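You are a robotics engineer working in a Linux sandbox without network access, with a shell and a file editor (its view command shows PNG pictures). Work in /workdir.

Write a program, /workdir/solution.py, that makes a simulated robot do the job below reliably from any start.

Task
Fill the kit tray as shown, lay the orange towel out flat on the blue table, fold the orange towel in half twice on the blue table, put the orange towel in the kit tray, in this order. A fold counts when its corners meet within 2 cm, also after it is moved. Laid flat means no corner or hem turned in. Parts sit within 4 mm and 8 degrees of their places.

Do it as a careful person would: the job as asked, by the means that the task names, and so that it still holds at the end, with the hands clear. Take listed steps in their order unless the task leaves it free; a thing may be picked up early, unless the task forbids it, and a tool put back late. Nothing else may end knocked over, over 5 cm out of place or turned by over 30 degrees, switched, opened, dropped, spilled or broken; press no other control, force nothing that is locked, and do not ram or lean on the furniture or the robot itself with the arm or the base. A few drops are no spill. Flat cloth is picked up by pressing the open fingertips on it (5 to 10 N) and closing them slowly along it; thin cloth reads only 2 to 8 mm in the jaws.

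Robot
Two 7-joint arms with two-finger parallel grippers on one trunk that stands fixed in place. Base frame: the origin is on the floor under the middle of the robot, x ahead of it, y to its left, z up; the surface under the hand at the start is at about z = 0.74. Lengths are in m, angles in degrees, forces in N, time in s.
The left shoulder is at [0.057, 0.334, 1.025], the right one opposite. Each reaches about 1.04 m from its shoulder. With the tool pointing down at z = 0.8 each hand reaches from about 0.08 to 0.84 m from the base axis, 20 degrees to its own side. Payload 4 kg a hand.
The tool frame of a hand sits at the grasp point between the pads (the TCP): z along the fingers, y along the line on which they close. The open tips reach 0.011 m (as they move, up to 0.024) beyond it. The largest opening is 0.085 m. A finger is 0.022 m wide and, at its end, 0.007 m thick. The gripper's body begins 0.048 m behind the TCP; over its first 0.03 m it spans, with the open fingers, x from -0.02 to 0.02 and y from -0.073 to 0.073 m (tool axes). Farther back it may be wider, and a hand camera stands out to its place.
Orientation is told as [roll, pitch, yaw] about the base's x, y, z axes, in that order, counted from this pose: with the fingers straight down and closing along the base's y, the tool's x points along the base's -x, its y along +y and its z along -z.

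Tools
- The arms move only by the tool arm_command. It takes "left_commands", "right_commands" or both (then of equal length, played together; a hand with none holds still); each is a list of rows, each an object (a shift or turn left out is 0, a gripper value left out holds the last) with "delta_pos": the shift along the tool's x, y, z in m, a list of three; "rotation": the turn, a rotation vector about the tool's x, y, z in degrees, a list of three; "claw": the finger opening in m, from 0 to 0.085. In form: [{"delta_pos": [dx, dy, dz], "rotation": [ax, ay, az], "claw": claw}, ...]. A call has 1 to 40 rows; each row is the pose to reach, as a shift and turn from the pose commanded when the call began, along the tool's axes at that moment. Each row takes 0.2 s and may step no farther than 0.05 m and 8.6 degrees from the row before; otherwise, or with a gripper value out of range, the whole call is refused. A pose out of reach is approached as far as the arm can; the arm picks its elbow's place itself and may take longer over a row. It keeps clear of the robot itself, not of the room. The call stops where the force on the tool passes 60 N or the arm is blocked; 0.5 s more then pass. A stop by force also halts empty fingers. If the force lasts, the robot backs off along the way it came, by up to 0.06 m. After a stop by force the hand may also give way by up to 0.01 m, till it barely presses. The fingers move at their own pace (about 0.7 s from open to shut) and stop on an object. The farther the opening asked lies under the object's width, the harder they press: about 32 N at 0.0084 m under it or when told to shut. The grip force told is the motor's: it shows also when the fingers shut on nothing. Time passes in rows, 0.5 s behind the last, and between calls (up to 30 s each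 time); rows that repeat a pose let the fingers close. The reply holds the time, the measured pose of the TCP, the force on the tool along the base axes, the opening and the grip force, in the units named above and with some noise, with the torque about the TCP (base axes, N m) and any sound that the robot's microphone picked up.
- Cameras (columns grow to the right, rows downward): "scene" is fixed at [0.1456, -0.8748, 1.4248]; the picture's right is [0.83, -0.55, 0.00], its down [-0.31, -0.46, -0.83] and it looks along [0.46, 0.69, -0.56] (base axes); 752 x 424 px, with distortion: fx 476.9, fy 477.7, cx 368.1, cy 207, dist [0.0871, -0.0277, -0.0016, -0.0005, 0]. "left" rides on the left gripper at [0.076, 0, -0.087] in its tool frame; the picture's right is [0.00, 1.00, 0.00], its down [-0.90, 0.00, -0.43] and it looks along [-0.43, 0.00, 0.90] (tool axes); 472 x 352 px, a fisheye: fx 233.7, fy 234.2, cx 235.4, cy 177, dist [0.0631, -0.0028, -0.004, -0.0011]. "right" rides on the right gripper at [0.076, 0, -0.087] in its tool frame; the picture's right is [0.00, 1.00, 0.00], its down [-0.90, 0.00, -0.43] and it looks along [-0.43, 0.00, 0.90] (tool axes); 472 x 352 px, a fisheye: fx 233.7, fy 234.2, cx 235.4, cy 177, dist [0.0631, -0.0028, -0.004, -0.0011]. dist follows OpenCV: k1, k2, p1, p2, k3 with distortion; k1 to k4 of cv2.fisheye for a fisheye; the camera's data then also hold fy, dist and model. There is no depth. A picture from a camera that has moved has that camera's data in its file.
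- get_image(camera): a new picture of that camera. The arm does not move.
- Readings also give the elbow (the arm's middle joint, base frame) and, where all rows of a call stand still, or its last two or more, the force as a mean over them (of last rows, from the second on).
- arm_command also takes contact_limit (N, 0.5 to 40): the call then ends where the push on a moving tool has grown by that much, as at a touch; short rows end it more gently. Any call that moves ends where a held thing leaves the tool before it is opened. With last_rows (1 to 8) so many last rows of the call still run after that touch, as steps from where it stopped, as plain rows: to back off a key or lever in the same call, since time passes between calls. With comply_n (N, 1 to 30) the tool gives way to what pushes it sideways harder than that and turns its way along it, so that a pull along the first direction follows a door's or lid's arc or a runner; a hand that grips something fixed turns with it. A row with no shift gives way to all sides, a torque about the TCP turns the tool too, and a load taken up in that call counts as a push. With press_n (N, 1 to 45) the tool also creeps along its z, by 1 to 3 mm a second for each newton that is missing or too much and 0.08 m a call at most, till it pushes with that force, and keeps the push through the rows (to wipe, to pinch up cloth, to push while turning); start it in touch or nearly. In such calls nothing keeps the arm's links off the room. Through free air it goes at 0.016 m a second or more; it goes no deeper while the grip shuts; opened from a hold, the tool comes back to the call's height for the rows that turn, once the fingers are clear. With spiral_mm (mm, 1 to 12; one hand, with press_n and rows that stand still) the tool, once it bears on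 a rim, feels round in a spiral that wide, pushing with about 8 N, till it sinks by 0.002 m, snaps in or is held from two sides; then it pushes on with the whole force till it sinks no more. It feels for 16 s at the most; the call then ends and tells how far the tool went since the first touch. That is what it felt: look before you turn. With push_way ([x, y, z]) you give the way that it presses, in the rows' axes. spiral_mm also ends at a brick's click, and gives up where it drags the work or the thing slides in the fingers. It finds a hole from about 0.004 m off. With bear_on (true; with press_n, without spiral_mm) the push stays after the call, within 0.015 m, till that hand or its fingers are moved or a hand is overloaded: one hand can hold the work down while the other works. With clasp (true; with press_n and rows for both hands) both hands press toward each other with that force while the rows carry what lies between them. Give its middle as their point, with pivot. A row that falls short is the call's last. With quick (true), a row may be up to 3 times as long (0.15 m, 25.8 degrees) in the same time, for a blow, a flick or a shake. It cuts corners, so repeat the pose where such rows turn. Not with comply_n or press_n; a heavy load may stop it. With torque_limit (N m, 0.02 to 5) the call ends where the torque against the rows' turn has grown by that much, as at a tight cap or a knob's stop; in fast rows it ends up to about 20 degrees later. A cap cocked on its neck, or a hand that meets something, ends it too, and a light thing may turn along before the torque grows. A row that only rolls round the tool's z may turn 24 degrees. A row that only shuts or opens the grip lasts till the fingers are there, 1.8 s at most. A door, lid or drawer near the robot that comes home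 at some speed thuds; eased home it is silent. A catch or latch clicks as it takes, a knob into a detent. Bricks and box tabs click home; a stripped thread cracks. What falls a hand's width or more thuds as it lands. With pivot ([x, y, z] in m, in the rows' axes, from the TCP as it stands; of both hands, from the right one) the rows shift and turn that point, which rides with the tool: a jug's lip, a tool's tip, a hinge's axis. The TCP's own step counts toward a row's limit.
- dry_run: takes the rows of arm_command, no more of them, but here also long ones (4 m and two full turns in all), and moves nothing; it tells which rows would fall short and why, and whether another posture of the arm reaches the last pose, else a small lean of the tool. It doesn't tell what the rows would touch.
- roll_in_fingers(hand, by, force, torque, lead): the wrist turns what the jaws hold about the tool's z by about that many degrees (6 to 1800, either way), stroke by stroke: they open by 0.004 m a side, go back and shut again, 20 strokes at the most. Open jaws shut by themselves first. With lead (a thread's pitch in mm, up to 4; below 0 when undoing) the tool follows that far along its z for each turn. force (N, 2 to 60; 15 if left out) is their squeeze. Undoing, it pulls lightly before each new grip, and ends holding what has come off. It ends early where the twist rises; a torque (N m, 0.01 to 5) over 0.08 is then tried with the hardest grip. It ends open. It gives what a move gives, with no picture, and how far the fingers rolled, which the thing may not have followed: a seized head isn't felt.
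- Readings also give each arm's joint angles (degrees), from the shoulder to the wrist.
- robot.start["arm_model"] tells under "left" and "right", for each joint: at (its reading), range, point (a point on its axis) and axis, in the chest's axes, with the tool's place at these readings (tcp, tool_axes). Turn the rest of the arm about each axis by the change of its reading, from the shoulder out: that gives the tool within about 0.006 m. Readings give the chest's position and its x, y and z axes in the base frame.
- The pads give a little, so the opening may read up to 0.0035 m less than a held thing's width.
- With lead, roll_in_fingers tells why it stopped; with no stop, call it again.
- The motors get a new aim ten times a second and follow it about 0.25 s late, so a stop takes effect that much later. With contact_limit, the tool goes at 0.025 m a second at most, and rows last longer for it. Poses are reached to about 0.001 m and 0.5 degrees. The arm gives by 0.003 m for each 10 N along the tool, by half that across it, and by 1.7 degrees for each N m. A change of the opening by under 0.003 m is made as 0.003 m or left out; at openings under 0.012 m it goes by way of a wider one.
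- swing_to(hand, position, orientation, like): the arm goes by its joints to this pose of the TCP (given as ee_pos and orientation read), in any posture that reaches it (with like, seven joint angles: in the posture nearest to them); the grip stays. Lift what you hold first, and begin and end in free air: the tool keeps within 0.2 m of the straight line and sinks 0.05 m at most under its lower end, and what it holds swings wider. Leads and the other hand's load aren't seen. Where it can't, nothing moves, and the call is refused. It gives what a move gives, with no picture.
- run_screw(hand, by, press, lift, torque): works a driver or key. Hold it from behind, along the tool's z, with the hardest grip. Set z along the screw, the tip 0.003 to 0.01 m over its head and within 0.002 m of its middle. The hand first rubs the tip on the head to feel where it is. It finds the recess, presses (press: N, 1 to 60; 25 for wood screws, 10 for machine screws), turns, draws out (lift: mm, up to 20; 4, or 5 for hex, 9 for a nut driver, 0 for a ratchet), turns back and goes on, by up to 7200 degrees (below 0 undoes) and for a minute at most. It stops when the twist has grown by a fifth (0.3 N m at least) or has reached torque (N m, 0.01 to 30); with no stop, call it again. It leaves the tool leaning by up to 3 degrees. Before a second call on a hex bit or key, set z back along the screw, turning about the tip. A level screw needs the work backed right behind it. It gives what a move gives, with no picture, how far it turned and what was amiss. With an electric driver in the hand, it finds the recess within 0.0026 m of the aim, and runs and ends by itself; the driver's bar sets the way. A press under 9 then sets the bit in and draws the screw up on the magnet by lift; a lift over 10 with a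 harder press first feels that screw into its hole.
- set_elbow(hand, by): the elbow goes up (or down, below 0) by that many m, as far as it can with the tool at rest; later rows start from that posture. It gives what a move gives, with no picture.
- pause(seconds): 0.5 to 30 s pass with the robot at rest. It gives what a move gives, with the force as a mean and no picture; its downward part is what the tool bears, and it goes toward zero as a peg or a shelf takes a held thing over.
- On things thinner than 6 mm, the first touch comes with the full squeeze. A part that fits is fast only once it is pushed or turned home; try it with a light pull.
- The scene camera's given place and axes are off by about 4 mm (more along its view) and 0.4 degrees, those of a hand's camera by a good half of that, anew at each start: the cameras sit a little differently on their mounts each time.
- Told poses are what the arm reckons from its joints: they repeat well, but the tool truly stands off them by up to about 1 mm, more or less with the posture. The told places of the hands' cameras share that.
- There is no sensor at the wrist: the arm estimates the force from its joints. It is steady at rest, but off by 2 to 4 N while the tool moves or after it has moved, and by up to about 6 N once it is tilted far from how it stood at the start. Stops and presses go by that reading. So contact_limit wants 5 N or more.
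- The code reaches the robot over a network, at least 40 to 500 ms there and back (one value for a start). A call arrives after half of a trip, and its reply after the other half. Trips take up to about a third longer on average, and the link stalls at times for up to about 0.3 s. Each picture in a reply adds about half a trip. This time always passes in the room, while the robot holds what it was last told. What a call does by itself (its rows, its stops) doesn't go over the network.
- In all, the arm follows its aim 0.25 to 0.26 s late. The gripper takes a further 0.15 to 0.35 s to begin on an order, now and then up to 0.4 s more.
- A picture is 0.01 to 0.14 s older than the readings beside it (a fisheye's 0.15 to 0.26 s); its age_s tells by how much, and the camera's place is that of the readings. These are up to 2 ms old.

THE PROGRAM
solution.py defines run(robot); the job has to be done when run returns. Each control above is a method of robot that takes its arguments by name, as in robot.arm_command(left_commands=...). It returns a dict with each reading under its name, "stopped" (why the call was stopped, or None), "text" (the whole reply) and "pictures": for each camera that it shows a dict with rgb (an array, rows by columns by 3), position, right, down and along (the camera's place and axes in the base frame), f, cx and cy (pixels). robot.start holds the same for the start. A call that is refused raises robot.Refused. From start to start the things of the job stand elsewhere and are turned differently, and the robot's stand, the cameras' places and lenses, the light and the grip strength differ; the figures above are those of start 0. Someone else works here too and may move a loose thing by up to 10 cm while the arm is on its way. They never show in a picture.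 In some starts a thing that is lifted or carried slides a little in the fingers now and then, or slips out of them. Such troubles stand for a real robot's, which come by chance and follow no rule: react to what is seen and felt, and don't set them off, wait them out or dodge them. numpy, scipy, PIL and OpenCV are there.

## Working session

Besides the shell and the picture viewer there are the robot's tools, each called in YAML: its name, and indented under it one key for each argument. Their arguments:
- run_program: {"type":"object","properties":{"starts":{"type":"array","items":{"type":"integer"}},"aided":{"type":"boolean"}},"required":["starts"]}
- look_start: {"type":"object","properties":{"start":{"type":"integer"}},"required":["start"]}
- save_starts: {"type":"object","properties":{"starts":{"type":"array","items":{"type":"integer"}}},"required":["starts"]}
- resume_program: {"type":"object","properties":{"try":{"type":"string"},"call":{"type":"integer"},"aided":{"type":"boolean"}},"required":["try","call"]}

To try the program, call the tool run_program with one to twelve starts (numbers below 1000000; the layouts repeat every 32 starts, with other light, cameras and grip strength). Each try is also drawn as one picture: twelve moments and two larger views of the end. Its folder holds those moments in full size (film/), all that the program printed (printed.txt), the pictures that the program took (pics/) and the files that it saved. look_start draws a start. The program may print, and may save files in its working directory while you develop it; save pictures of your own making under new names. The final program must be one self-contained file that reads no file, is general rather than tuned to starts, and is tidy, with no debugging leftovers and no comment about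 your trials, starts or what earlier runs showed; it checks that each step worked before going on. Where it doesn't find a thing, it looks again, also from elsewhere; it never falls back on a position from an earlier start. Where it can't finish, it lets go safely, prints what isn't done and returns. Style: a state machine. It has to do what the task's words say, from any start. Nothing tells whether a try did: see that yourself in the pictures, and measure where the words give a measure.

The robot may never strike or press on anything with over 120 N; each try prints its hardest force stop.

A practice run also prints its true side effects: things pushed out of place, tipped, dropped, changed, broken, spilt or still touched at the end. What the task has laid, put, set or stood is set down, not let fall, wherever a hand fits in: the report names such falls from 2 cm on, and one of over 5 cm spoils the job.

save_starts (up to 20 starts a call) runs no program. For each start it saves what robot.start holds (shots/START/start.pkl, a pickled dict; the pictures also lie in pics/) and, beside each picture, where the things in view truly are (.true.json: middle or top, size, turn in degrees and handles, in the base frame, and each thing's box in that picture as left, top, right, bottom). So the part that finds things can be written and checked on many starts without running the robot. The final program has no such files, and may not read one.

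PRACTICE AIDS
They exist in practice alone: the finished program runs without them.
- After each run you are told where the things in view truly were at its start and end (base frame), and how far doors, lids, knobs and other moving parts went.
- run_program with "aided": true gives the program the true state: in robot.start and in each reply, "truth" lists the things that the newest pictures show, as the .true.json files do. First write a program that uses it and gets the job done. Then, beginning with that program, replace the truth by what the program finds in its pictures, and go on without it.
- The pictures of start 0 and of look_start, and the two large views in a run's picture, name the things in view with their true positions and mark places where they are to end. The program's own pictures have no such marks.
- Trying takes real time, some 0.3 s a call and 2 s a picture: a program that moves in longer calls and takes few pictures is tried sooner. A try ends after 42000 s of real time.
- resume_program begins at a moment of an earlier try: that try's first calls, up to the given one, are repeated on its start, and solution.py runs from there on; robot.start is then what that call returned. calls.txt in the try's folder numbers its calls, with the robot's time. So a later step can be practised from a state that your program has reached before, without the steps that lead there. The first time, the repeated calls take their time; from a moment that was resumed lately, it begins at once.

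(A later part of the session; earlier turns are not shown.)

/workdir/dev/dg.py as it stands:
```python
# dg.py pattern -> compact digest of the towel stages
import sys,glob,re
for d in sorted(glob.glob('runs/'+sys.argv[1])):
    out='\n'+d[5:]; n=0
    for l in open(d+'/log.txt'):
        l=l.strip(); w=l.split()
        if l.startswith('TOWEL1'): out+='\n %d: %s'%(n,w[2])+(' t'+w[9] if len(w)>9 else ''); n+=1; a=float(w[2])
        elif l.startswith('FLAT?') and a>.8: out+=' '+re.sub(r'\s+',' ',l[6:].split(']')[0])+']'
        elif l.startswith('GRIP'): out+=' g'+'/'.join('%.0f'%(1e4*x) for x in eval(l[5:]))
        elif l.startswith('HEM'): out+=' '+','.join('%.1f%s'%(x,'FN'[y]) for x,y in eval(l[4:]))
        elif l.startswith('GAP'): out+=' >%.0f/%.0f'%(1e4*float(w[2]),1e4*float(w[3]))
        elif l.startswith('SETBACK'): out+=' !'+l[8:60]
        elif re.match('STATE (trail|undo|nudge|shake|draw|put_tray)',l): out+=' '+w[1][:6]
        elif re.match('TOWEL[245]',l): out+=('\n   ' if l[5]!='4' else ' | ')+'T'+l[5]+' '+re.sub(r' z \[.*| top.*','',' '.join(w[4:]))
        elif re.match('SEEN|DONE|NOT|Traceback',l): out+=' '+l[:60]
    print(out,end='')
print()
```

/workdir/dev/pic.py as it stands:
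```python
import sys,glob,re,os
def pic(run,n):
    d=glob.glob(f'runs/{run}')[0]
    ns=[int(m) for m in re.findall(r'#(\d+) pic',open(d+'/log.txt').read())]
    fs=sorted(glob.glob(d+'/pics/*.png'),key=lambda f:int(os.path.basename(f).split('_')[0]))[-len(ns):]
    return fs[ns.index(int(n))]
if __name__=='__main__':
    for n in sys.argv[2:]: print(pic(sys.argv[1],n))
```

```bash
cd /workdir && cat src/f_job.py | sed -n 520,640p; cat src/e_towel.py
```

```text
        if others:
            robot.stay(others, [0.05])
        here = robot.pose(hand)
        robot.carry_cloth({hand: [reaching(hand, here.tips() + 0.05 * UP, here.head)]})
        robot.make_way_for(hand)
        side, lane = SIDE[hand], max(0.0, table.coordinates(self.tray.origin)[1] + 0.44) + 0.03
        robot.carry_cloth({hand: [reaching(hand, table.point(0.2, lane + side * along, TABLE_Z + height),
                                           table.ahead) for along, height in TRAILING_PATH]})
        robot.release_cloth({hand: table.ahead - 90 * side}, 0.04)
        return self.inspect_towel

    def glance(self, hand, layers, find, expected):
        """Where a corner or an edge of the towel lies by now, as a hand sees it in mid-fold."""
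        self.robot.stay([hand], [None])
        seen = find(Towel(self.table, self.bench.ahead, [self.robot.view(hand)], layers), expected)
        check_glance(self, hand, layers, seen, expected)
        return seen if flat_distance(seen, expected) < 0.1 / layers else expected

    def fold_once(self):
        """Lifts the near corners, which draws the far hem into easy reach, and lays them on its corners."""
        robot, bench = self.robot, self.bench
        near_left, near_right, far_right, far_left = self.towel.outermost
        swap = {hand: bench.half_turn(hand, -90) for hand in HANDS}
        robot.pinch([Pinch(hand, corner.point, corner.inward, wrap(corner.inward - 90 * SIDE[hand] + swap[hand]))
                     for hand, corner in zip(HANDS, (near_left, near_right))], press=7)

        def paths(left, right, stations):
            hem = Frame((left + right) / 2, azimuth(left - right) - 90).nudged(*FOLD_SKEW)
            return {hand: [reaching(hand, hem.point(-short, side * HALF_HAND_GAP, TABLE_Z + height),
                                    hem.ahead + side * turn + swap[hand]) for short, height, turn in stations]
                    for hand, side in SIDE.items()}

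        drawn = 0.08 if bench.is_sideways else 0.155
        ends = [corner.point - drawn * unit(bench.ahead) for corner in (far_left, far_right)]
        robot.carry_cloth(paths(*ends, [(0.335 - drawn, 0.06, -135), *FIRST_FOLD[:-2]]))
        ends = [self.glance(hand, 1, Towel.corner_near, end) for hand, end in zip(HANDS, ends)]
        robot.carry_cloth(paths(*ends, FIRST_FOLD[-2:]), step=0.02)
        outward = {hand: robot.pose(hand).head + 90 * side + swap[hand] for hand, side in SIDE.items()}
        robot.release_cloth(outward, 0.05, 0.007)
        self.towel_spot = np.mean(ends, axis=0) - TOWEL_SIDE / 4 * unit(bench.ahead)
        return self.check_first_fold

    def check_first_fold(self):
        self.checkpoint = self.check_first_fold
        self.see_towel(self.towel_spot, 0.33, layers=2)
        if self.towel.is_folded_once:
            return self.fold_again
        return self.shake_out if self.bench.is_sideways else self.undo_first_fold

    def fold_again(self):
        """Takes both layers at the left edge and lays them on the right one."""
        robot, hand = self.robot, "left"
        crease = [corner.point for corner in self.towel.outermost[:2]]
        rightward = azimuth(crease[1] - crease[0])
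        start, end = (self.towel.edge_near(point + by * unit(rightward + 90)) for point, by in zip(crease, FROM_CREASE))
        pinch = Pinch(hand, start, rightward, rightward + 90, opening=0.056, gap=0.008, slope=9)
        robot.make_way_for(hand)
        robot.pinch([pinch], press=10, least_width=DOUBLED_CLOTH)

        def path(edge, stations):
            return {hand: [reaching(hand, edge - short * unit(rightward) + height * UP, pinch.head)
                           for short, height in stations]}

        robot.carry_cloth(path(end, SECOND_FOLD[:-2]), step=0.02)
        shift = (self.glance(hand, 3, Towel.edge_near, end) - end) @ unit(rightward)
        robot.carry_cloth(path(end + shift * unit(rightward), SECOND_FOLD[-2:]), step=0.02)
        robot.release_cloth({hand: rightward}, 0.045, 0.003)
        self.towel_spot = self.towel_spot + TOWEL_SIDE / 4 * unit(rightward)
        return self.check_second_fold

    def check_second_fold(self):
        self.checkpoint = self.check_second_fold
        self.see_towel(self.towel_spot, 0.28, layers=4)
        return self.stow_towel if self.towel.is_folded_twice else self.shake_out

    def stow_towel(self):
        """Takes the towel by its four corners and draws it over the rim into the tray."""
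        self.look_at_tray()
        robot, hand = self.robot, nearer_hand(self.tray.origin)
        box, corner, bed = self.towel.box, self.towel.outermost[2].point, Frame(self.tray.bed_middle, self.tray.ahead)
        packet = Frame(box.mean(0), self.table.ahead + wrap(azimuth(box[0] - box[1]) - self.table.ahead, 90))
        far = np.sign(packet.coordinates(corner)[0])
        head = packet.ahead + far * 45
        pinch = Pinch(hand, corner, head + 90, head, opening=0.082, gap=0.004, slope=8)
        robot.pinch([pinch], press=12, least_width=0.008)
        tips, head = robot.pose(hand).tips(), bed.ahead + far * STOWING_TURN
        x, y = packet.coordinates(tips)
        path = [reaching(hand, bed.point(x + far * out, y + left, TABLE_Z + height), head)
                for out, left, height in STOWING_PATH]
        robot.carry_cloth({hand: [reaching(hand, tips + 0.02 * UP, pinch.head), *path]}, step=0.018)
        robot.work_one_finger({hand: head + 90}, 0.012, pinch.opening)
        robot.move({hand: [robot.pose(hand).shifted(0.08 * UP)]}, step=0.02)
        return self.check_stowed

    def check_stowed(self):
        self.checkpoint = self.check_stowed
        self.see_tray(self.see_towel(self.tray.bed_middle, 0.28, layers=5))
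        is_stowed = self.towel.is_folded_twice and self.tray.bed_holds(self.towel.outline)
        return self.finish if is_stowed else self.shake_out


def run(robot):
    try: Trial(Spy(robot)).run()
    except Exception: log(__import__('traceback').format_exc())



# ---------------------------------------------------------------- seeing the towel

TOWEL_SIDE, LAYER = 0.35, 0.006


@dataclass(frozen=True)
class Corner:
    """A point of the towel's outline where two fairly straight edges meet."""
    index: int
    point: np.ndarray
    inward: float
    angle: float
    bluntness: float  # how far the cloth ends short of where the edges would meet
    waviness: float

    @property
    def doubt(self):
        """Small for a true corner that lies flat."""
        return abs(self.angle - 90) / 20 + self.bluntness / 0.008 + self.waviness / 0.002


def deepest_shadow(view, grid, mask, cell):
    """How much darker than its surroundings the darkest line well inside the mask is."""
    inside = ndimage.distance_transform_edt(ndimage.binary_fill_holes(mask) & (view.labels_at(grid) != UNSEEN))
    light = np.log(view.sample(np.ascontiguousarray(view.rgb[..., 0]), grid) + 0.02)
    shadow = ndimage.gaussian_filter(light, 0.008 / cell) - ndimage.gaussian_filter(light, 0.002 / cell)
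    return shadow[inside > 0.032 / cell].max(initial=0.0)


class Towel:
    """The towel's outline on the table, counterclockwise in even steps."""
    STEP = 0.002

    def __init__(self, table, ahead, views, layers):
        self.ahead, cell, z = ahead, 0.001, TABLE_Z + layers * LAYER / 2
        grid = table.point(*np.mgrid[0.003:0.445:cell, table.right_end + 0.03:table.left_end:cell], z)
        redness = []
        for view in views:
            red, _, blue = cv2.split(view.rgb)
            ratio = view.sample((red - blue) / (red + blue + 0.1), grid)
            redness.append(np.where(view.labels_at(grid) == UNSEEN, np.nan, ratio))
        mask = largest_blob(ndimage.binary_opening(np.fmin.reduce(redness) > 0.1, iterations=2))
        self.area = ndimage.binary_fill_holes(mask).sum() * cell ** 2
        if self.area < 0.008:
            raise Setback("the towel is not in sight")
        self.is_smooth = min(deepest_shadow(view, grid, mask, cell) for view in views) < 0.1
        contours, _ = cv2.findContours(np.uint8(mask), cv2.RETR_EXTERNAL, cv2.CHAIN_APPROX_NONE)
        columns, rows = contours[0][:, 0].T
        line = ndimage.gaussian_filter1d(grid[rows, columns], 1.5, axis=0, mode="wrap")
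        run = np.r_[0, np.cumsum(np.linalg.norm(np.diff(line, axis=0), axis=1))]
        self.outline = np.stack([np.interp(np.arange(0, run[-1], self.STEP), run, v) for v in line.T], 1)

    def stretch(self, index, start, end):
        """The outline between two distances from one of its points."""
        steps = np.linspace(start, end, round(abs(end - start) / self.STEP) + 1) / self.STEP
        return self.outline[(index + np.round(steps).astype(int)) % len(self.outline)]

    def index_near(self, point):
        return np.linalg.norm((self.outline - point)[:, :2], axis=1).argmin()

    def edge_near(self, point):
        return at_height(self.stretch(self.index_near(point), -0.012, 0.012).mean(0), TABLE_Z)

    def corner_near(self, point):
        return min((corner.point for corner in self.corners), key=lambda p: flat_distance(p, point), default=point)

    @cached_property
    def corners(self):
        before, after = (np.roll(self.outline, by, axis=0) - self.outline for by in (14, -14))
        bend = np.degrees(np.arctan2(np.cross(after, before)[:, 2], (after * before).sum(1))) % 360
        sharpest = (bend == ndimage.minimum_filter1d(bend, 25, mode="wrap")) & (bend < 150)
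        return [self._corner(index) for index in np.flatnonzero(sharpest)]

    def _corner(self, index):
        legs = [self.stretch(index, 0.012 * way, 0.056 * way) for way in (1, -1)]
        ways = [azimuth(leg[-8:].mean(0) - leg[:8].mean(0)) for leg in legs]
        normals = np.array([unit(ways[0] - 90), unit(ways[1] + 90)])
        angle = (ways[1] - ways[0]) % 360
        inward = ways[0] + angle / 2
        offsets = [leg @ normal for leg, normal in zip(legs, normals)]
        meeting = np.linalg.lstsq(normals, np.mean(offsets, axis=1), rcond=None)[0]
        tip = self.outline[index]
        bluntness = flat_distance(meeting, tip)
        point = meeting if bluntness < 0.008 else tip - 0.004 * unit(inward)
        return Corner(index, at_height(point, TABLE_Z), wrap(inward), angle, bluntness, np.std(offsets, axis=1).max())

    @cached_property
    def box(self):
        """The corners of the smallest rectangle round the towel: near left, near right, far right, far left."""
        rectangle = cv2.minAreaRect(np.float32(self.outline[:, :2]))
        points = np.array([at_height(p, TABLE_Z) for p in cv2.boxPoints(rectangle)])
        return points[np.argsort([(azimuth(p - points.mean(0)) - self.ahead - 90) % 360 for p in points])]

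    @property
    def size(self):
        """Along the table and across it."""
        return flat_distance(*self.box[:2]), flat_distance(*self.box[1:3])

    @cached_property
    def outermost(self):
        """The corners nearest to those of the box."""
        return [self._corner(self.index_near(point)) for point in self.box]

    @property
    def is_flat(self):
        tips = self.outline[[corner.index for corner in self.outermost]]
        sides, diagonals = (np.linalg.norm(tips - np.roll(tips, by, axis=0), axis=1) for by in (1, 2))
        log("FLAT?", np.int32(sides * 1e3), np.int32(diagonals[:2] * 1e3), np.round([c.doubt for c in self.outermost], 1))
        return (self.area > 0.95 * TOWEL_SIDE ** 2 and sides.min() > 0.94 * TOWEL_SIDE
                and diagonals.min() > 1.33 * TOWEL_SIDE and max(corner.doubt for corner in self.outermost) < 1.9)

    def is_rectangle(self, least, most):
        return (self.is_smooth and np.all(np.clip(self.size, least, most) == self.size)
                and self.area > 0.85 * np.prod(self.size))

    @property
    def is_folded_once(self):
        return self.is_rectangle((0.335, 0.165), (0.375, 0.186))

    @property
    def is_folded_twice(self):
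        return self.is_rectangle(0.165, 0.202)


# ---------------------------------------------------------------- planning the towel's moves

@dataclass(frozen=True)
class Bench(Frame):
    """The strip of the table on which the towel is laid and folded, with a hand on either side."""
    is_sideways: bool = False

    @classmethod
    def beside(cls, tray, table):
        """It runs across the table; where the right arm is too short for that, along it toward the tray."""
        tray_at = table.coordinates(tray.origin)[1]
        across = cls(table.point(0.0, max(0.0, tray_at + 0.44)), table.ahead)
        if flat_distance(across.point(table.FREE_DEPTH, -TOWEL_SIDE / 2), SHOULDER["right"]) < 1.0:
            return across
        return cls(table.point(0.21, tray_at + 0.585), table.ahead - 90, is_sideways=True)

    def half_turn(self, hand, turn):
        """Whether a hand works the other way round here; turn is that of the left hand, mirrored for the right."""
        return half_turn(hand, self.point(0.2, SIDE[hand] * TOWEL_SIDE / 2), self.ahead + SIDE[hand] * turn)


@dataclass(frozen=True)
class Pinch:
    """Fingers astride the towel's edge: one on the table beside it, the other on the cloth."""
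    hand: str
    edge: np.ndarray
    inward: float
    head: float
    opening: float = 0.048
    gap: float = 0.008  # between the outer finger and the edge
    slope: float = 3.0  # of the line from the outer fingertip up to the inner one

    @classmethod
    def of_corner(cls, hand, corner):
        head = corner.inward + 90 * SIDE[hand]
        return cls(hand, corner.point, corner.inward, wrap(head + half_turn(hand, corner.point, head)))

    @classmethod
    def of_middle(cls, hand, towel):
        middle = towel.outline.mean(0)
        head = azimuth(middle - SHOULDER[hand])
        return cls(hand, middle, head + 90, head, opening=0.04, gap=0.02, slope=0.0)

    @property
    def middle(self):
        return at_height(self.edge, TABLE_Z) + (self.opening / 2 - self.gap) * unit(self.inward)

    @cached_property
    def pose(self):
        """With the lowest edge of the fingertips on the table; None if it is out of reach."""
        roll = self.slope * np.sign(wrap(self.inward - self.head))
        for tilt in (0, 6, 12, -12, 18, 24, -24, 30, 36, 42):
            lowest = 0.011 * (np.sin(np.radians(abs(tilt))) * UP + np.clip(tilt / 30, -0.6, 0.6) * unit(self.head))
            lowest += np.sin(np.radians(self.slope)) * (self.opening / 2 + 0.007) * UP
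            pose = Pose.of_tips(self.middle + lowest, self.head, tilt, roll, self.opening)
            if in_reach(self.hand, pose) and in_reach(self.hand, pose.shifted(0.1 * UP)):
                return pose
        return None

    def on_top(self):
        """Both fingers on the cloth, which takes up the top layer alone."""
        return replace(self, opening=0.04, gap=-0.018, slope=0.0)

    def is_possible(self, terrain):
        if not self.pose:
            return False
        points = self.pose.p + hand_points(self.opening) @ self.pose.axes.T
        return terrain.overlap(points, 0.004) < 0.006


class Hem:
    """The towel's outline from one corner on to another."""

    def __init__(self, towel, first, second):
        length = (second.index - first.index) % len(towel.outline) * towel.STEP
        self.span = flat_distance(first.point, second.point)
        self.doubt = (first.doubt + second.doubt + min(abs(length - TOWEL_SIDE + 0.005) / 0.02, 4)
                      + max(0.0, self.span - TOWEL_SIDE - 0.01) / 0.02)
        self.turn = wrap(azimuth(second.point - first.point) + 90 - towel.ahead)  # 0 for a straight near hem
        self.is_near = abs(self.turn) < 90
        self.last = second
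        ends = (first, second) if self.is_near else (second, first)
        self.pinches = [Pinch.of_corner(*choice) for choice in zip(HANDS, ends)]

    def is_handy(self, terrain):
        return abs(wrap(self.turn, 180)) < 50 and all(pinch.is_possible(terrain) for pinch in self.pinches)


def find_hems(towel, sides):
    """What looks like whole hems, the likeliest first. sides tells which will do: True near ones, False far ones."""
    hems = [Hem(towel, *ends) for ends in itertools.permutations(towel.corners, 2)]
    hems = [hem for hem in hems if hem.is_near in sides and hem.doubt < 9 and hem.span > 0.22]
    log("HEM", sorted((round(float(h.doubt + 2 * (not h.is_near)), 1), bool(h.is_near)) for h in hems)[:3])
    return sorted(hems, key=lambda hem: hem.doubt + 2 * (abs(hem.turn) > 50))


def plan_single_pinch(towel, terrain):
    """A pinch of the clearest corner that a hand gets at, or else of the middle."""
    options = []
    for corner in sorted(towel.corners, key=lambda corner: corner.doubt):
        for hand in sorted(HANDS, key=lambda hand: flat_distance(corner.point, SHOULDER[hand])):
            bearing = azimuth(corner.point - SHOULDER[hand])
            options.append(Pinch(hand, corner.point, corner.inward, bearing + wrap(corner.inward + 90 - bearing, 180)))
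    for pinch in options + [Pinch.of_middle(hand, towel) for hand in HANDS]:
        if pinch.is_possible(terrain):
            return pinch
    raise Setback("no hand gets at the towel")
```

```bash
cd /workdir && cat src/a_motion.py; cat src/z_debug.py src/z_trial.py; cat build.sh final.py dev/ed.py
```

```text
import copy
import itertools
from dataclasses import dataclass, replace
from functools import cached_property, lru_cache

import cv2
import numpy as np
from scipy import ndimage
from scipy.optimize import least_squares
from scipy.sparse import csr_matrix
from scipy.sparse.csgraph import dijkstra
from scipy.spatial import cKDTree
from scipy.spatial.transform import Rotation

# ---------------------------------------------------------------- geometry

HANDS = ("left", "right")
SIDE = {"left": 1.0, "right": -1.0}
SHOULDER = {hand: np.array([0.057, 0.334 * SIDE[hand], 1.025]) for hand in HANDS}
UPPER_ARM, FOREARM, WRIST_BEHIND_TCP = 0.42, 0.314, 0.31
WRIST_REACH = 0.718
OPEN = 0.085
TABLE_Z = 0.74
UP = np.array([0.0, 0.0, 1.0])


class Setback(Exception):
    """A step did not work out; the state machine looks again and retries."""


def unit(angle):
    """The level unit vector with this azimuth (degrees)."""
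    return np.array([np.cos(np.radians(angle)), np.sin(np.radians(angle)), 0.0])


def azimuth(v):
    return float(np.degrees(np.arctan2(v[1], v[0])))


def wrap(angle, period=360.0):
    return (angle + period / 2) % period - period / 2


def at_height(p, z):
    return np.array([p[0], p[1], z])


def flat_distance(a, b):
    return float(np.hypot(a[0] - b[0], a[1] - b[1]))


def tip_length(width):
    """How far the fingertips stand beyond the TCP at this opening."""
    return np.sqrt(0.0575 ** 2 - (width / 2 - 0.0055) ** 2) - 0.033


def box_points(x, y, z, spacing=0.008):
    """Points that fill a box, given by its ranges."""
    ticks = [np.linspace(a, b, int(abs(b - a) / spacing) + 2) for a, b in (x, y, z)]
    return np.stack(np.meshgrid(*ticks), -1).reshape(-1, 3)


def finger_boxes(width):
    """The pads and links of both fingers in the tool frame."""
    tip, half = tip_length(width), width / 2
    pieces = [(0.011, half, half + 0.007, tip - 0.040, tip),
              (0.008, half, half + 0.012, tip - 0.040, tip - 0.007),
              (0.014, half, half + 0.016, tip - 0.046, tip - 0.038),
              (0.017, half, half + 0.034, tip - 0.070, tip - 0.046)]
    return [box_points((-x, x), (side * inner, side * outer), (back, front), 0.01)
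            for x, inner, outer, back, front in pieces for side in (1, -1)]


@lru_cache
def hand_points(width):
    """The whole hand with its camera and wrist, in the tool frame."""
    return np.vstack(finger_boxes(width) + [
        box_points((-0.020, 0.020), (-0.073, 0.073), (-0.078, -0.048), 0.016),
        box_points((-0.040, 0.040), (-0.045, 0.045), (-0.140, -0.078), 0.02),
        box_points((-0.062, 0.100), (-0.030, 0.030), (-0.140, -0.078), 0.02),
        box_points((-0.045, 0.045), (-0.045, 0.045), (-0.350, -0.140), 0.05)])


@dataclass(frozen=True)
class Pose:
    """A TCP pose. head: azimuth of the camera's side of the hand; tilt: how far the
    fingers point that way; roll: a turn about that level direction."""
    p: np.ndarray
    head: float
    tilt: float = 0.0
    roll: float = 0.0

    @cached_property
    def axes(self):
        turn = Rotation.from_euler("ZXY", [self.head + 180, -self.roll, self.tilt], degrees=True)
        return turn.as_matrix() * [-1, 1, -1]

    @classmethod
    def of_tips(cls, point, head, tilt=0.0, roll=0.0, width=0.0):
        """The pose that has the middle of the fingertips at the point."""
        pose = cls(np.asarray(point, float), head, tilt, roll)
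        return pose.shifted(-pose.axes[:, 2] * tip_length(width))

    @classmethod
    def of_camera(cls, point, head, tilt):
        """The pose that has the hand camera at the point; tilt 25 looks straight down."""
        pose = cls(np.asarray(point, float), head, tilt)
        return pose.shifted(-pose.axes @ [0.076, 0.0, -0.087])

    @classmethod
    def of_turn(cls, point, turn):
        """From the rotation that the robot's orientation readings describe."""
        yaw, roll, tilt = turn.as_euler("ZXY", degrees=True)
        return cls(np.asarray(point, float), wrap(yaw - 180), tilt, -roll)

    def leaning(self, toward, angle):
        """Swung about the shut fingertips, so that they point that much more toward an azimuth."""
        swing = Rotation.from_rotvec(angle * unit(toward - 90), degrees=True)
        return Pose.of_turn(self.tips() + swing.apply(self.p - self.tips()),
                            swing * Rotation.from_matrix(self.axes * [-1, 1, -1]))

    def tips(self, width=0.0):
        return self.p + self.axes[:, 2] * tip_length(width)

    def shifted(self, by):
        return replace(self, p=self.p + by)

    def raised_to(self, z):
        return replace(self, p=at_height(self.p, max(z, self.p[2])))


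def wrist_turn(hand, pose):
    """How far the hand is turned from the middle of its last joint's range."""
    return wrap(pose.head - azimuth(pose.p - SHOULDER[hand]))


def half_turn(hand, point, head):
    """180 where the wrist can't well take that head at the point, so that the fingers swap places; else 0."""
    return 180 * (abs(wrist_turn(hand, Pose(point, head))) > 130)


def in_reach(hand, pose):
    """Whether the arm gets there with its elbow up and ahead of the shoulder."""
    wrist = pose.p - WRIST_BEHIND_TCP * pose.axes[:, 2] - SHOULDER[hand]
    return (0.28 < np.linalg.norm(wrist) < WRIST_REACH and abs(wrist_turn(hand, pose)) < 140
            and np.linalg.norm(wrist - UP * UPPER_ARM) > FOREARM + 0.03)


def within_reach(hand, pose):
    """The pose, leaning about the fingertips no more than the arm's reach asks.
    A plain tilt is preferred, as it keeps both fingertips level."""
    away = azimuth(pose.p - SHOULDER[hand])
    choices = (pose.leaning(*swing) for lean in sorted(range(-60, 104, 4), key=abs)
               for swing in ((pose.head, np.clip(lean, -32, 32)), (away, lean / 1.5)))
    return next((choice for choice in choices if in_reach(hand, choice)), pose)


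def reaching(hand, tips, head):
    """The most upright pose that has the shut fingertips at a point."""
    return within_reach(hand, Pose.of_tips(tips, wrap(head)))


# ---------------------------------------------------------------- arms

class Arms:
    """Moves both arms through poses given in the base frame."""

    def __init__(self, robot):
        self.robot = robot
        self.reading = robot.pause(seconds=0.5)

    def pose(self, hand):
        turn = Rotation.from_euler("xyz", self.reading[hand + "_orientation"], degrees=True)
        return Pose.of_turn(self.reading[hand + "_ee_pos"], turn)

    def width(self, hand):
        return self.reading[hand + "_width"]

    def follow(self, paths, step=0.045, claw=None, **options):
        """Takes each hand through its list of poses, in step with the other hand.
        Returns why the move was stopped, or None."""
        rows = self._interpolate(paths, step)
        count = len(next(iter(rows.values())))
        for first in range(0, count, 40):
            commands = {hand + "_commands": self._relative(hand, poses[first:first + 40], claw)
                        for hand, poses in rows.items()}
            self.reading = self.robot.arm_command(**commands, **options)
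            if self.reading["stopped"]:
                return self.reading["stopped"]
            if any(np.linalg.norm(self.pose(hand).p - poses[:first + 40][-1].p) > 0.02
                   for hand, poses in rows.items()):
                return "out of reach"
        return None

    def move(self, paths, **options):
        """As follow, for moves that have to arrive."""
        stopped = self.follow(paths, **options)
        if stopped:
            raise Setback(f"a move ended early ({stopped})")

    def stay(self, hands, claws, **options):
        """Rows without a shift, one for each finger opening (None keeps it)."""
        rows = [{} if claw is None else {"claw": float(claw)} for claw in claws]
        rows = [dict(row, delta_pos=[0.0, 0.0, 0.0]) for row in rows]
        self.reading = self.robot.arm_command(**{hand + "_commands": rows for hand in hands}, **options)

    def work_one_finger(self, still, start, end, **options):
        """Changes the opening slowly, and shifts each hand so that the finger toward its azimuth stays put."""
        def shift(hand, wider):
            axes = self.pose(hand).axes
            return (max(wider, 0) * abs(axes[2, 1]) * UP - wider * unit(still[hand])) / 2 @ axes

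        claws = np.linspace(start, end, int(abs(end - start) / 0.004) + 1)
        commands = {hand + "_commands": [{"claw": float(claw), "delta_pos": shift(hand, before - start).tolist()}
                                         for before, claw in zip([*claws, end], [*claws[1:], end, end])]
                    for hand in still}
        self.reading = self.robot.arm_command(**commands, **options)

    def is_bent_back(self, hand):
        return self.reading[hand + "_joint angles"][1] < -10

    def is_twisted(self, hand):
        joints = self.reading[hand + "_joint angles"]
        return self.is_bent_back(hand) or abs(joints[2]) > 40 or joints[3] < 0 or abs(joints[4]) > 100

    def unwind(self, hand, pose):
        """Goes to the pose by the joints, into the plain elbow-up posture."""
        like = [-azimuth(pose.p - SHOULDER[hand]), 15, 0, 95, 0, 50, 0]
        self.reading = self.robot.swing_to(hand=hand, position=pose.p.tolist(), like=like,
                                           orientation=[0.0, pose.tilt, wrap(pose.head + 180)])

    def _interpolate(self, paths, step):
        def numbers(hand, pose):
            head = azimuth(pose.p - SHOULDER[hand]) + wrist_turn(hand, pose)
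            return [*pose.p, head, pose.tilt, pose.roll]

        knots = np.array([[numbers(hand, pose) for pose in [self.pose(hand), *path]]
                          for hand, path in paths.items()])
        rows = []
        for a, b in zip(knots.swapaxes(0, 1), knots.swapaxes(0, 1)[1:]):
            shift = np.linalg.norm((b - a)[:, :3], axis=1).max()
            turn = np.linalg.norm((b - a)[:, 3:], axis=1).max()
            n = int(max(shift / step, turn / 7.0)) + 1
            rows += [a + (b - a) * (i + 1) / n for i in range(n)]
        return {hand: [Pose(row[k, :3], *row[k, 3:]) for row in rows] for k, hand in enumerate(paths)}

    def _relative(self, hand, poses, claw):
        start = self.pose(hand)
        back = start.axes.T
        grip = {} if claw is None else {"claw": float(claw)}
        return [{"delta_pos": (back @ (pose.p - start.p)).tolist(),
                 "rotation": Rotation.from_matrix(back @ pose.axes).as_rotvec(degrees=True).tolist(),
                 **grip} for pose in poses]


# ---- development only
import builtins, pickle, time as _time
_LOG = open('log.txt', 'w')
def log(*a): builtins.print(*a, file=_LOG, flush=True)
np.set_printoptions(precision=4, suppress=True, linewidth=200)
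class Spy:
    def __init__(s, robot):
        s.r = robot; s.start = robot.start; s.Refused = robot.Refused; s.n = 0; s.truth = {}; s.truths = {}; s.note(robot.start)
    def note(s, r):
        for t in r.get('truth') or []:
            s.truth[t['name'] + ('_top' if 'top' in t else '')] = t
        if r.get('pictures'):
            pass
    def __getattr__(s, name):
        def call(**kw):
            try: r = getattr(s.r, name)(**kw)
            except s.r.Refused as e:
                log('   REFUSED', name, e); raise
            s.n += 1; s.note(r)
            if name == 'get_image': log('   #%d pic %s' % (s.n, kw['camera']))
            elif 'time' in r:
                hs = [h for h in HANDS if h + '_commands' in kw or kw.get('hand') == h]
                ex = [l for l in r['text'].split('\n') if not l.startswith(('left_', 'right_', 'chest', 'time', 'truth', 'left joints', 'right joints'))]
                o = {k: v for k, v in kw.items() if not k.endswith('_commands') and k not in ('hand', 'position', 'orientation', 'like', 'push_way')}
                for h in hs:
                    log('   #%d %.1f' % (s.n, r['time']), h[0], r[h + '_ee_pos'], r[h + '_orientation'], 'F', r[h + '_contact_force'], 'w', r[h + '_width'], r[h + '_grasp_force'], 'q', [round(q) for q in r[h + '_joint angles']], o or '', ex or '')
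            return r
        return call
Pose.__repr__ = lambda s: '<%.3f %.3f %.3f h%.0f t%.0f r%.0f>' % (*s.p, s.head, s.tilt, s.roll)
def check_tray(job, share):
    t = job.robot.robot.truth.get('kit tray_top')
    if t: log('TRAY share %.2f' % share, ((job.tray.origin - t['top'] - .157 * unit(t['yaw'] + 90))[:2] * 1e3).round(1), '%.1f' % (job.tray.ahead - t['yaw'] - 90))
def check_part(job, part, tag):
    t = job.robot.robot.truth.get(part.kind.name)
    if t: log('PART', part.kind.name[:5], tag, ((part.middle - t['centre']) * 1e3).round(1), 'lean %.0f/%.0f' % (part.lean, t['tilt']), '' if part.kind.is_round else 'yaw %.0f' % wrap(azimuth(part.axes[:, 0]) - t['yaw'], 180))
    else: log('PART', part.kind.name[:5], tag, part.middle, 'lean %.0f' % part.lean)
def check_held(job):
    if job.robot.robot.truth:
        job.robot.view(job.held.hand); check_part(job, job.held.carried_to(job.robot.pose(job.held.hand)), 'held')
_SHOTS = {}
_view = Robot.view
def _spy_view(s, hand, *a, **k):
    v = _view(s, hand, *a, **k); p = v.pose
    _SHOTS[s.robot.n] = dict(hand=hand, pose=(p.p, p.head, p.tilt, p.roll), width=v.width, mount=s.mount_error.get(hand, np.zeros(6)), truth=dict(s.robot.truth))
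    pickle.dump(_SHOTS, open('views.pkl', 'wb'))
    return v
Robot.view = _spy_view
def check_towel(job, layers):
    t = job.robot.robot.truth.get('orange towel'); tw = job.towel
    log('TABLE', *job.table.origin[:2], job.table.ahead, job.table.coordinates(job.bench.point(.2, 0))[1])
    head = 'TOWEL%d area %.2f size %.0f %.0f' % (layers, tw.area / .35**2, *np.multiply(tw.size, 1e3)) + ('' if tw.is_smooth or layers == 1 else ' ROUGH')
    if not t: return log(head)
    c = np.array(t['own_corners']); side = np.linalg.norm(c - np.roll(c, -1, 0), axis=1)
    if layers == 1:
        job.order = [np.linalg.norm(c - p, axis=1).argmin() for p in tw.box]
        return log(head, 'open %.2f top %.0f' % (t['lies_open'], 1e3 * (t['top_z'] - .74)), 'sides', np.int32(side * 1e3))
    c = c[job.order][::-1]; f = azimuth(tw.box[0] - tw.box[1]) - 90 + 0 * (layers == 5)
    off = lambda i, j: '(%.0f %.0f)' % tuple(1e3 * np.array(Frame(c[j], f).coordinates(c[i])))
    if layers == 2: log(head, 'L', off(3, 0), 'R', off(2, 1), 'top %.0f' % (1e3 * (t['top_z'] - .74)))
    else: log(head, off(3, 0), off(2, 0), off(1, 0), 'MAX %.0f' % (1e3 * max(flat_distance(a, b) for a in c for b in c)), 'z', np.int32(1e3 * (c[[0, 3, 2, 1], 2] - .74)))
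def check_glance(job, hand, layers, seen, expected):
    t = job.robot.robot.truth.get('orange towel'); f = lambda v: '(%.0f %.0f)' % tuple(v[:2] * 1e3)
    extra = ''
    if t and layers == 1: extra = 'true' + f(np.array(t['own_corners'])[job.order][3 - HANDS.index(hand)] - seen)
    log('GLANCE', hand[0], f(seen - expected), extra)
Job.snap = lambda *a: None
LAYOUTS=np.array([[0.661, 0.061], [0.589, 0.009], [0.495, 0.636], [0.59, 0.073], [0.73, 0.123], [0.692, 0.166], [0.682, -0.016], [0.667, 0.198], [0.647, 0.055], [0.628, 0.052], [0.673, 0.144], [0.679, 0.124], [0.767, 0.047], [0.747, 0.222], [0.634, 0.036], [0.671, 0.072], [0.719, 0.194], [0.706, -0.001], [0.607, -0.036], [0.625, 0.18], [0.712, 0.057], [0.649, 0.238], [0.661, 0.164], [0.616, 0.044], [0.668, 0.114], [0.609, 0.004], [0.739, 0.081], [0.683, 0.106], [0.633, 0.089], [0.612, 0.015], [0.66, 0.089], [0.643, -0.006]])
class Trial(Job):
    looks = 0
    def __init__(s, robot):
        s.layout = np.linalg.norm(LAYOUTS - robot.truth['orange towel']['centre'][:2], axis=1).argmin(); s.v = s.layout % len(VARIANTS)
        log('SETBACK V%d' % s.v); globals().update(VARIANTS[s.v]); Job.__init__(s, robot)
    def inspect_towel(s):
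        s.looks += 1
        return Job.inspect_towel(s) if s.looks < 5 else None
VARIANTS = [{}]
cat src/[a-z]_*.py > solution.py; python3 -m py_compile solution.py
import glob,re
s=''.join(open(f).read() for f in sorted(glob.glob('src/[a-y]_*.py')))
s=''.join(l for l in s.splitlines(True) if not re.match(r'\s*(log|check_tray|check_part|check_towel|check_glance)\(',l))
s=s[:s.index('def run(robot):')]+'def run(robot):\n    Job(robot).run()\n'
s=re.sub(r'\n+(# -{60,} [^\n]*)\n',r'\n\n\n\1\n',s)
open('solution.py','w').write(s); compile(s,'solution.py','exec')
print(len(s.splitlines()),'lines; long:',[i+1 for i,l in enumerate(s.splitlines()) if len(l)>120])
import re
def sub(f,a,b,n=1):
    s=open('src/'+f).read(); assert s.count(a)>=1,(f,a); assert n==0 or s.count(a)==n,(f,a,s.count(a)); open('src/'+f,'w').write(s.replace(a,b))
def between(f,a,b,new):
    s=open('src/'+f).read(); i=s.index(a); j=s.index(b,i) if b else len(s); open('src/'+f,'w').write(s[:i]+new+s[j:])
```

```bash
cd /workdir && ls runs | tail -20; ls runs/057_start162; python3 dev/dg.py "057_*" | cut -c1-900; cat dev/tv.py; cat dev/off.py
```

```text
055_start125
055_start126
055_start127
055_start128
056_start129
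056_start130
056_start131
056_start132
056_start133
056_start134
056_start135
056_start136
056_start137
056_start138
056_start139
056_start140
057_start162
057_start194
057_start226
057_start258
calls.txt
film
film.png
log.txt
pics
printed.txt
solution.py
views.pkl

057_start162 !V0 draw_t put_tr put_tr !the left hand cannot look there
 0: 0.34 t75 6.5F,7.7N
 1: 0.40 t51 1.3N,5.9N,6.5N g40/43 >36/43
 2: 0.79 t31 5.1F,6.2N,7.4N
 3: 0.70 t44 1.7N,5.1N,5.3N g23 trail_ !a move ended early (out of reach) trail_ !a move ended early (out of reach) trail_ !a move ended early (out of reach) trail_ !a move ended early (out of reach) trail_ !a move ended early (out of reach) trail_ !a move ended early (out of reach) trail_ !a move ended early (out of reach) trail_ !a move ended early (out of reach) trail_ !a move ended early (out of reach) trail_ !a move ended early (out of reach) trail_ !a move ended early (out of reach) trail_ !a move ended early (out of reach) trail_ !a move ended early (out of reach) trail_ !a move ended early (out of reach) trail_ !a move ended early (out of reach) trail_ !a move ended early (out of reach) trail_ !a move ended early (out of reach) trail_ !a move ended early (out of reach) trail_ !a move ended early (out of reach) trail_ !a move ended early (out of reach) trail_ !a move ended early (
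057_start194 !V0 draw_t put_tr !a move ended early (stopped in row 3 (left hand): th put_tr !the tray is not in sight put_tr
 0: 0.34 t75 5.9F,7.2N
 1: 0.42 t53 5.4N,8.1N,8.4N g44 trail_ !the left hand cannot look there
 2: 0.68 t30 6.0N,6.9N,7.2F
 3: 0.64 t35 5.9N,6.0N,6.5N g29 trail_
 4: 0.52 t29 6.3F,7.0N,7.1N
 5: 0.47 t27 4.0N,4.8N,7.2N g76/51 g72 !a move ended early (out of reach) trail_
057_start226 !V0 draw_t !a move ended early (stopped in row 3 (left hand): th put_tr !a move ended early (stopped in row 3 (left hand): th put_tr
 0: 0.33 t75 6.2F,7.3N
 1: 0.37 t53 1.7N,6.0N,6.9N g43 trail_ !a move ended early (out of reach) trail_ !a move ended early (out of reach) trail_ !a move ended early (out of reach) trail_ !a move ended early (out of reach) trail_ !a move ended early (out of reach) trail_ !a move ended early (out of reach) trail_ !a move ended early (out of reach) trail_ !a move ended early (out of reach) trail_ !a move ended early (out of reach) trail_ !a move ended early (out of reach) trail_ !a move ended early (out of reach) trail_ !a move ended early (out of reach) trail_ !a move ended early (out of reach) trail_ !a move ended early (out of reach) trail_ !a move ended early (out of reach) trail_ !a move ended early (out of reach) trail_ !a move ended early (out of reach) trail_ !a move ended early (out of reach) trail_ !a move ended early (out of reach) trail_ !a move ended early (out of reach) trail_ !a move ended early (
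057_start258 !V0 draw_t !a move ended early (stopped in row 3 (left hand): th !a move ended early (out of reach) !the rain repellent bottle has moved !the left hand cannot look there put_tr put_tr !the left hand cannot look there
 0: 0.32 t75 6.3F,7.1N
 1: 0.35 t55 1.6N,6.9N,7.7N g40 trail_
 2: 0.39 t42 5.0N,7.6N,8.0F
 3: 0.41 t37 8.1N g64 g48 trail_ !the left hand cannot look there
# tv.py pattern[:i,j..] ... -> top views of the towel at each TOWEL line
exec(open('dev/off.py').read())
ims=[]; cell=float(os.environ.get('CELL',.002))
for arg in sys.argv[1:]:
    pat,_,idx=arg.partition(':')
    for d in sorted(glob.glob('runs/'+pat)):
        L=list(tagged(os.path.basename(d),'^TOWEL'))
        for i in (map(int,idx.split(',')) if idx else range(len(L))):
            if i>=len(L): continue
            run,n,l=L[i]; ns=sorted(_shots(run)); v,T=shot(run,n); v0,_=shot(run,ns[ns.index(n)-1])
            m=re.search(r'TABLE (\S+) (\S+) (\S+) (\S+)',open(d+'/log.txt').read())
            if m: tb=Frame(np.array([float(m[1]),float(m[2]),0]),float(m[3])); lane=float(m[4])
            else: c=np.array(T['blue table_top']['top']); tb=Frame(np.array([c[0]-.364,0,0]),0); lane=max(0,c[1]+.105)
            x,y=np.mgrid[.46:-.04:-cell,lane+.3:lane-.3:-cell]; g=tb.point(x,y,.743)
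            im=np.where((v.labels_at(g)==UNSEEN)[...,None],v0.sample(bgr(v0),g),v.sample(bgr(v),g))
            for j,c in enumerate(T['orange towel']['own_corners'] if T else []):
                a,b=tb.coordinates(c); cv2.circle(im,(int((lane+.3-b)/cell),int((.46-a)/cell)),3,(0,255,0),-1)
            cv2.putText(im,'%s:%d'%(run,i),(2,12),0,.45,(0,0,0)); ims.append(im)
tile(ims,min(len(ims),int(os.environ.get('COLS',5))))
import sys,glob,json,re,pickle,os
sys.path.insert(0,'dev')
for _f in sorted(glob.glob('src/[a-y]_*.py')): exec(compile(open(_f).read(),_f,'exec'))
import cam; from data import frames
np.set_printoptions(precision=4,suppress=True,linewidth=200)
def state(f,k):
    h=f[:-4].split('_')[-1]; last=None
    for l in open(os.path.dirname(f)+'/../log.txt'):
        m=re.match(r'\s+#(\d+) [\d.]+ (\w) (\[.*?\]) (\[.*?\]) F .*? w ([-\d.]+)',l)
        if m and int(m[1])<k and m[2]==h[0]: last=m
    y,r,t=Rotation.from_euler('xyz',eval(last[4]),degrees=True).as_euler('ZXY',degrees=True)
    return Pose(np.array(eval(last[3])),wrap(y-180),t,-r),float(last[5])
def view(f,k): return View(cam.load(f),*state(f,k))
PAL=np.uint8([[0,0,0],[255,0,255],[230,190,150],[70,70,70],[255,255,255],[200,0,130],[255,0,0],[0,170,0],[0,255,255],[0,0,255],[0,140,255]])
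def bgr(v): return np.clip(v.rgb[:,:,::-1]*255,0,255).astype(np.uint8).copy()
def tile(ims,cols,out='view/a.png'):
    H=max(i.shape[0] for i in ims);W=max(i.shape[1] for i in ims)
    ims=[np.pad(i,((0,H-i.shape[0]),(0,W-i.shape[1]),(0,0))) for i in ims]
    while len(ims)%cols: ims.append(ims[0]*0)
    cv2.imwrite(out,np.vstack([np.hstack(ims[i:i+cols]) for i in range(0,len(ims),cols)]))
from pic import pic
PAL=np.uint8([[0,0,0],[255,0,255],[230,190,150],[50,50,50],[130,130,130],[255,255,255],[255,160,160],[200,0,130],[255,0,0],[0,170,0],[0,255,255],[0,0,255],[0,140,255]])
@lru_cache
def _shots(run): return pickle.load(open(glob.glob(f'runs/{run}')[0]+'/views.pkl','rb'))
def shot(run,n):
    s=_shots(run)[n]
    return View(cam.load(pic(run,n)),Pose(*s['pose']),s['width']).remounted(s['mount']),s['truth']
def tagged(pattern,tag):
    for d in sorted(glob.glob(f'runs/{pattern}')):
        n=None
        for l in open(d+'/log.txt'):
            if (m:=re.match(r'\s+#(\d+) pic [lr]',l)): n=int(m[1])
            elif re.search(tag,l): yield os.path.basename(d),n,l.strip()
def true_part(k,T):
    t=T[k.name]; return Part(k,np.array(t['centre']),np.eye(3)).moved(0,0,0,t['yaw'])
def draw_part(im,v,part,z=1,col=(0,255,0)):
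    for s in (part.kind.body,part.kind.cap):
        cv2.polylines(im,[cv2.convexHull(np.int32(((v.project(part.place(s))+.5)*z-.5)*16))],True,col,1,cv2.LINE_AA,4)
```

```bash
cd /workdir && sed -n 1,140p src/c_things.py
```

```text
# ---------------------------------------------------------------- table and tray

@dataclass(frozen=True)
class Frame:
    """A level frame: its origin, and the azimuth of its x axis."""
    origin: np.ndarray
    ahead: float

    def point(self, x, y, z=TABLE_Z):
        x, y, z = (np.asarray(v, float)[..., None] for v in (x, y, z))
        return at_height(self.origin, 0) + x * unit(self.ahead) + y * unit(self.ahead + 90) + z * UP

    def coordinates(self, points):
        d = np.asarray(points) - self.origin
        return d @ unit(self.ahead), d @ unit(self.ahead + 90)

    def nudged(self, x, y, turn):
        return replace(self, origin=self.point(x, y), ahead=self.ahead + turn)


@dataclass(frozen=True)
class Table(Frame):
    """The origin is the point of the near edge that lies closest to the robot."""
    right_end: float
    left_end: float

    FREE_DEPTH = 0.39  # the card and the carton stand behind this

    def carries(self, points, margin=0.0):
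        x, y = self.coordinates(points)
        return (x > margin) & (x < 0.55) & (y > self.right_end + margin) & (y < self.left_end - margin)


def find_table(views):
    grid = Frame(np.zeros(3), 0).point(*np.mgrid[0:1.3:0.004, -1.2:1.2:0.004])
    blue = np.any([view.labels_at(grid) == TABLE for view in views], axis=0)
    points = grid[largest_blob(ndimage.binary_opening(blue, iterations=3))]
    if len(points) < 6000:
        raise Setback("the blue table is not in sight")
    outline = points[cv2.convexHull(np.float32(points[:, :2]), returnPoints=False).ravel()]
    sides = [(a, b) for a, b in itertools.combinations(outline, 2) if flat_distance(a, b) > 0.3]

    def support(side):
        normal = unit(wrap(azimuth(side[1] - side[0]) + 90, 180))
        depth = (points - side[0]) @ normal
        return np.count_nonzero(abs(depth) < 0.008) if depth.min() > -0.008 and side[0] @ normal > 0.1 else 0

    a, b = max(sides, key=support)
    ahead = wrap(azimuth(b - a) + 90, 180)
    along = outline @ unit(ahead + 90)
    return Table(unit(ahead) * (a @ unit(ahead)), ahead, along.min(), along.max())


class Tray(Frame):
    """The origin is the middle of the row of pockets."""
    FLOOR_Z, SEAT_Z, INSERT_Z, RIM_Z = 0.744, 0.748, 0.770, 0.772
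    HALF_WIDTH, NEAR_END, FAR_END, WALL = 0.126, -0.282, 0.038, 0.005
    INSERT_HALF_DEPTH = 0.034

    def pocket(self, kind):
        return self.point(0, kind.pocket_y, self.SEAT_Z)

    @property
    def bed_middle(self):
        """The bed is the dark compartment that takes the towel."""
        return self.point((self.NEAR_END - self.INSERT_HALF_DEPTH) / 2, 0)

    def bed_corners(self):
        return self.point([self.NEAR_END, -self.INSERT_HALF_DEPTH] * 2,
                          [self.HALF_WIDTH] * 2 + [-self.HALF_WIDTH] * 2, self.RIM_Z)

    def bed_holds(self, points):
        x, y = self.coordinates(points)
        return x.min() > self.NEAR_END and x.max() < -self.INSERT_HALF_DEPTH and abs(y).max() < self.HALF_WIDTH

    def surface_z(self, points):
        """The height of the tray, or of the table beside it, under these points."""
        x, y = self.coordinates(points)
        inside = np.minimum(np.minimum(x - self.NEAR_END, self.FAR_END - x), self.HALF_WIDTH - abs(y))
        return np.select([inside < 0, inside < self.WALL, x > -self.INSERT_HALF_DEPTH],
                         [TABLE_Z, self.RIM_Z, self.INSERT_Z], self.FLOOR_Z)


@lru_cache
def insert_edges():
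    """Points on the edges of the light insert, and the directions toward their light side."""
    def rectangle(y, half_x, half_y, light):
        for sign in (1, -1):
            for s in np.arange(0.003 - half_y, half_y - 0.002, 0.003):
                yield sign * half_x, y + s, sign * light, 0
            for s in np.arange(0.003 - half_x, half_x - 0.002, 0.003):
                yield s, y + sign * half_y, 0, sign * light

    rows = list(rectangle(0, Tray.INSERT_HALF_DEPTH, Tray.HALF_WIDTH - 0.0035, -1))
    for kind in KIT:
        if kind.is_round:
            radius = kind.width / 2 + 0.001
            rows += [(radius * np.cos(a), kind.pocket_y + radius * np.sin(a), np.cos(a), np.sin(a))
                     for a in np.arange(0, 2 * np.pi, 0.003 / radius)]
        else:
            rows += rectangle(kind.pocket_y, kind.length / 2 + 0.001, kind.width / 2 + 0.001, 1)
    return np.array(rows).T


def fit_tray(guess, view):
    """Lays the insert's edges over the picture. Returns the tray and the share of edges that show."""
    x, y, toward_x, toward_y = insert_edges()
    brightness = np.ascontiguousarray(view.rgb[..., 0])

    def contrast(tray, spread):
        offsets = spread * np.array([[1], [0.5], [-0.5], [-1]])
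        points = tray.point(x + offsets * toward_x, y + offsets * toward_y, Tray.INSERT_Z)
        rise = [0.5, 0.5, -0.5, -0.5] @ view.sample(brightness, points)
        return np.tanh(3 * rise) * (view.labels_at(points) != UNSEEN).all(0)

    tray = guess
    for spread in (0.006, 0.002):
        best, _ = climb(lambda d: contrast(tray.nudged(*d), spread).sum(), [0, 0, 0],
                        [spread / 2, spread / 2, 300 * spread], 4)
        tray = tray.nudged(*best)
    return tray, np.mean(contrast(tray, 0.003) > 0.25)


def calibrate(tray, views):
    """How the camera sits off on its mount (a shift and a turn, in tool axes), from
    pictures of the insert taken with the hand turned different ways."""
    x, y, toward_x, toward_y = insert_edges()
    offsets = np.linspace(-0.003, 0.003, 13)[:, None]
    sightings = []
    for view in views:
        seen, _ = fit_tray(tray, view)
        points = seen.point(x + offsets * toward_x, y + offsets * toward_y, Tray.INSERT_Z)
        rise = np.diff(view.sample(np.ascontiguousarray(view.rgb[..., 0]), points), axis=0)
        weight = np.maximum(rise, 0) ** 2 + 1e-9
        edge = (weight * (offsets[1:] + offsets[:-1]) / 2).sum(0) / weight.sum(0)
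        clear = (rise.sum(0) > 0.12) & (view.labels_at(points) != UNSEEN).all(0)
        if clear.mean() < 0.5:
            raise Setback("the tray's pockets do not show clearly")
        pixels = view.project(seen.point(x + edge * toward_x, y + edge * toward_y, Tray.INSERT_Z))
```

View /workdir/runs/057_start162/film.png

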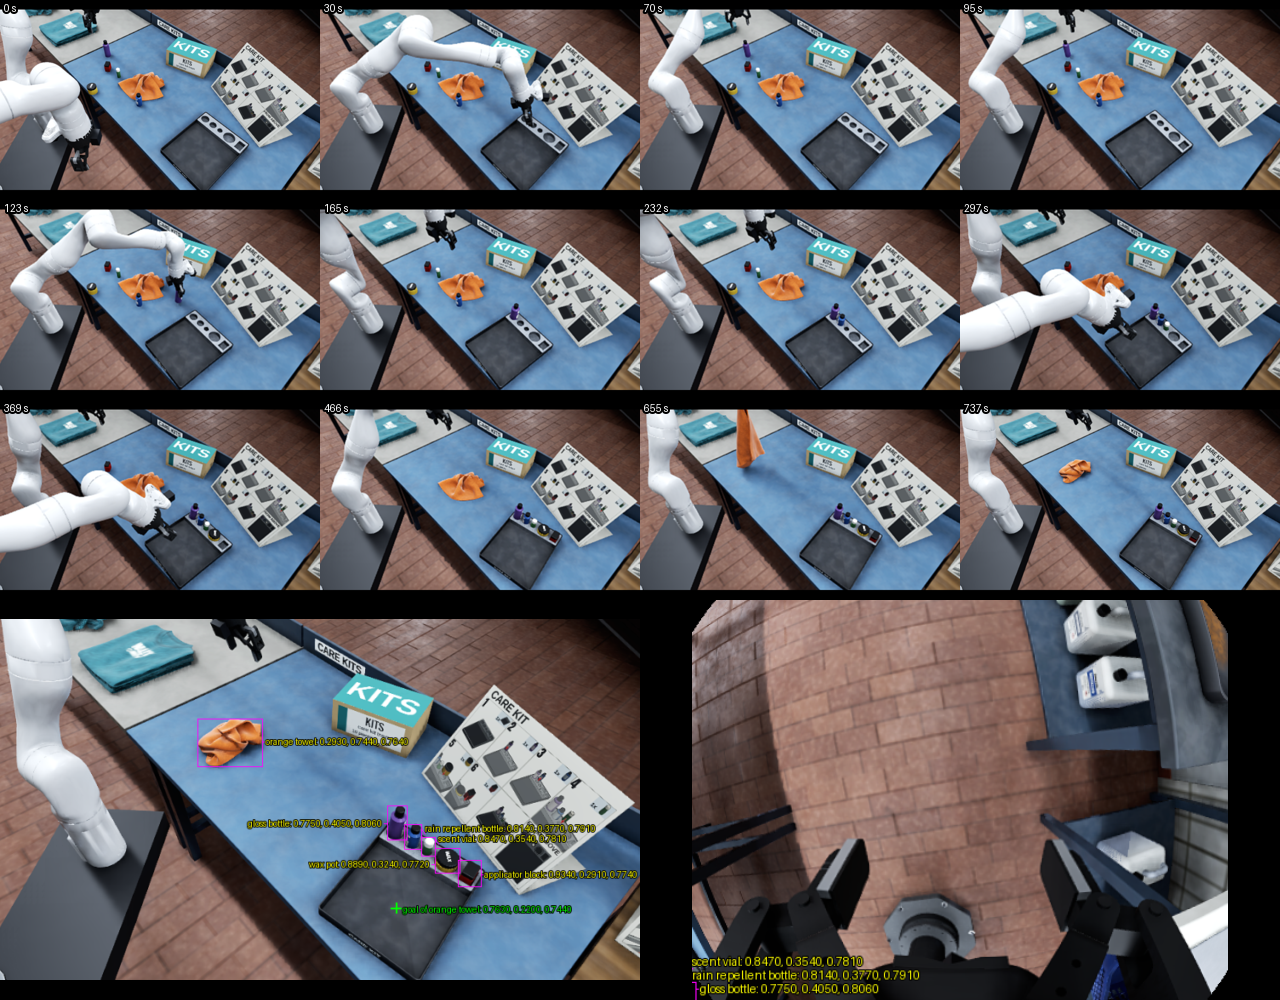

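```bash
cd /workdir && rm -f view/a.png; COLS=4 python3 dev/tv.py "057_*:0,1,2"
```

```text
(no output)
```

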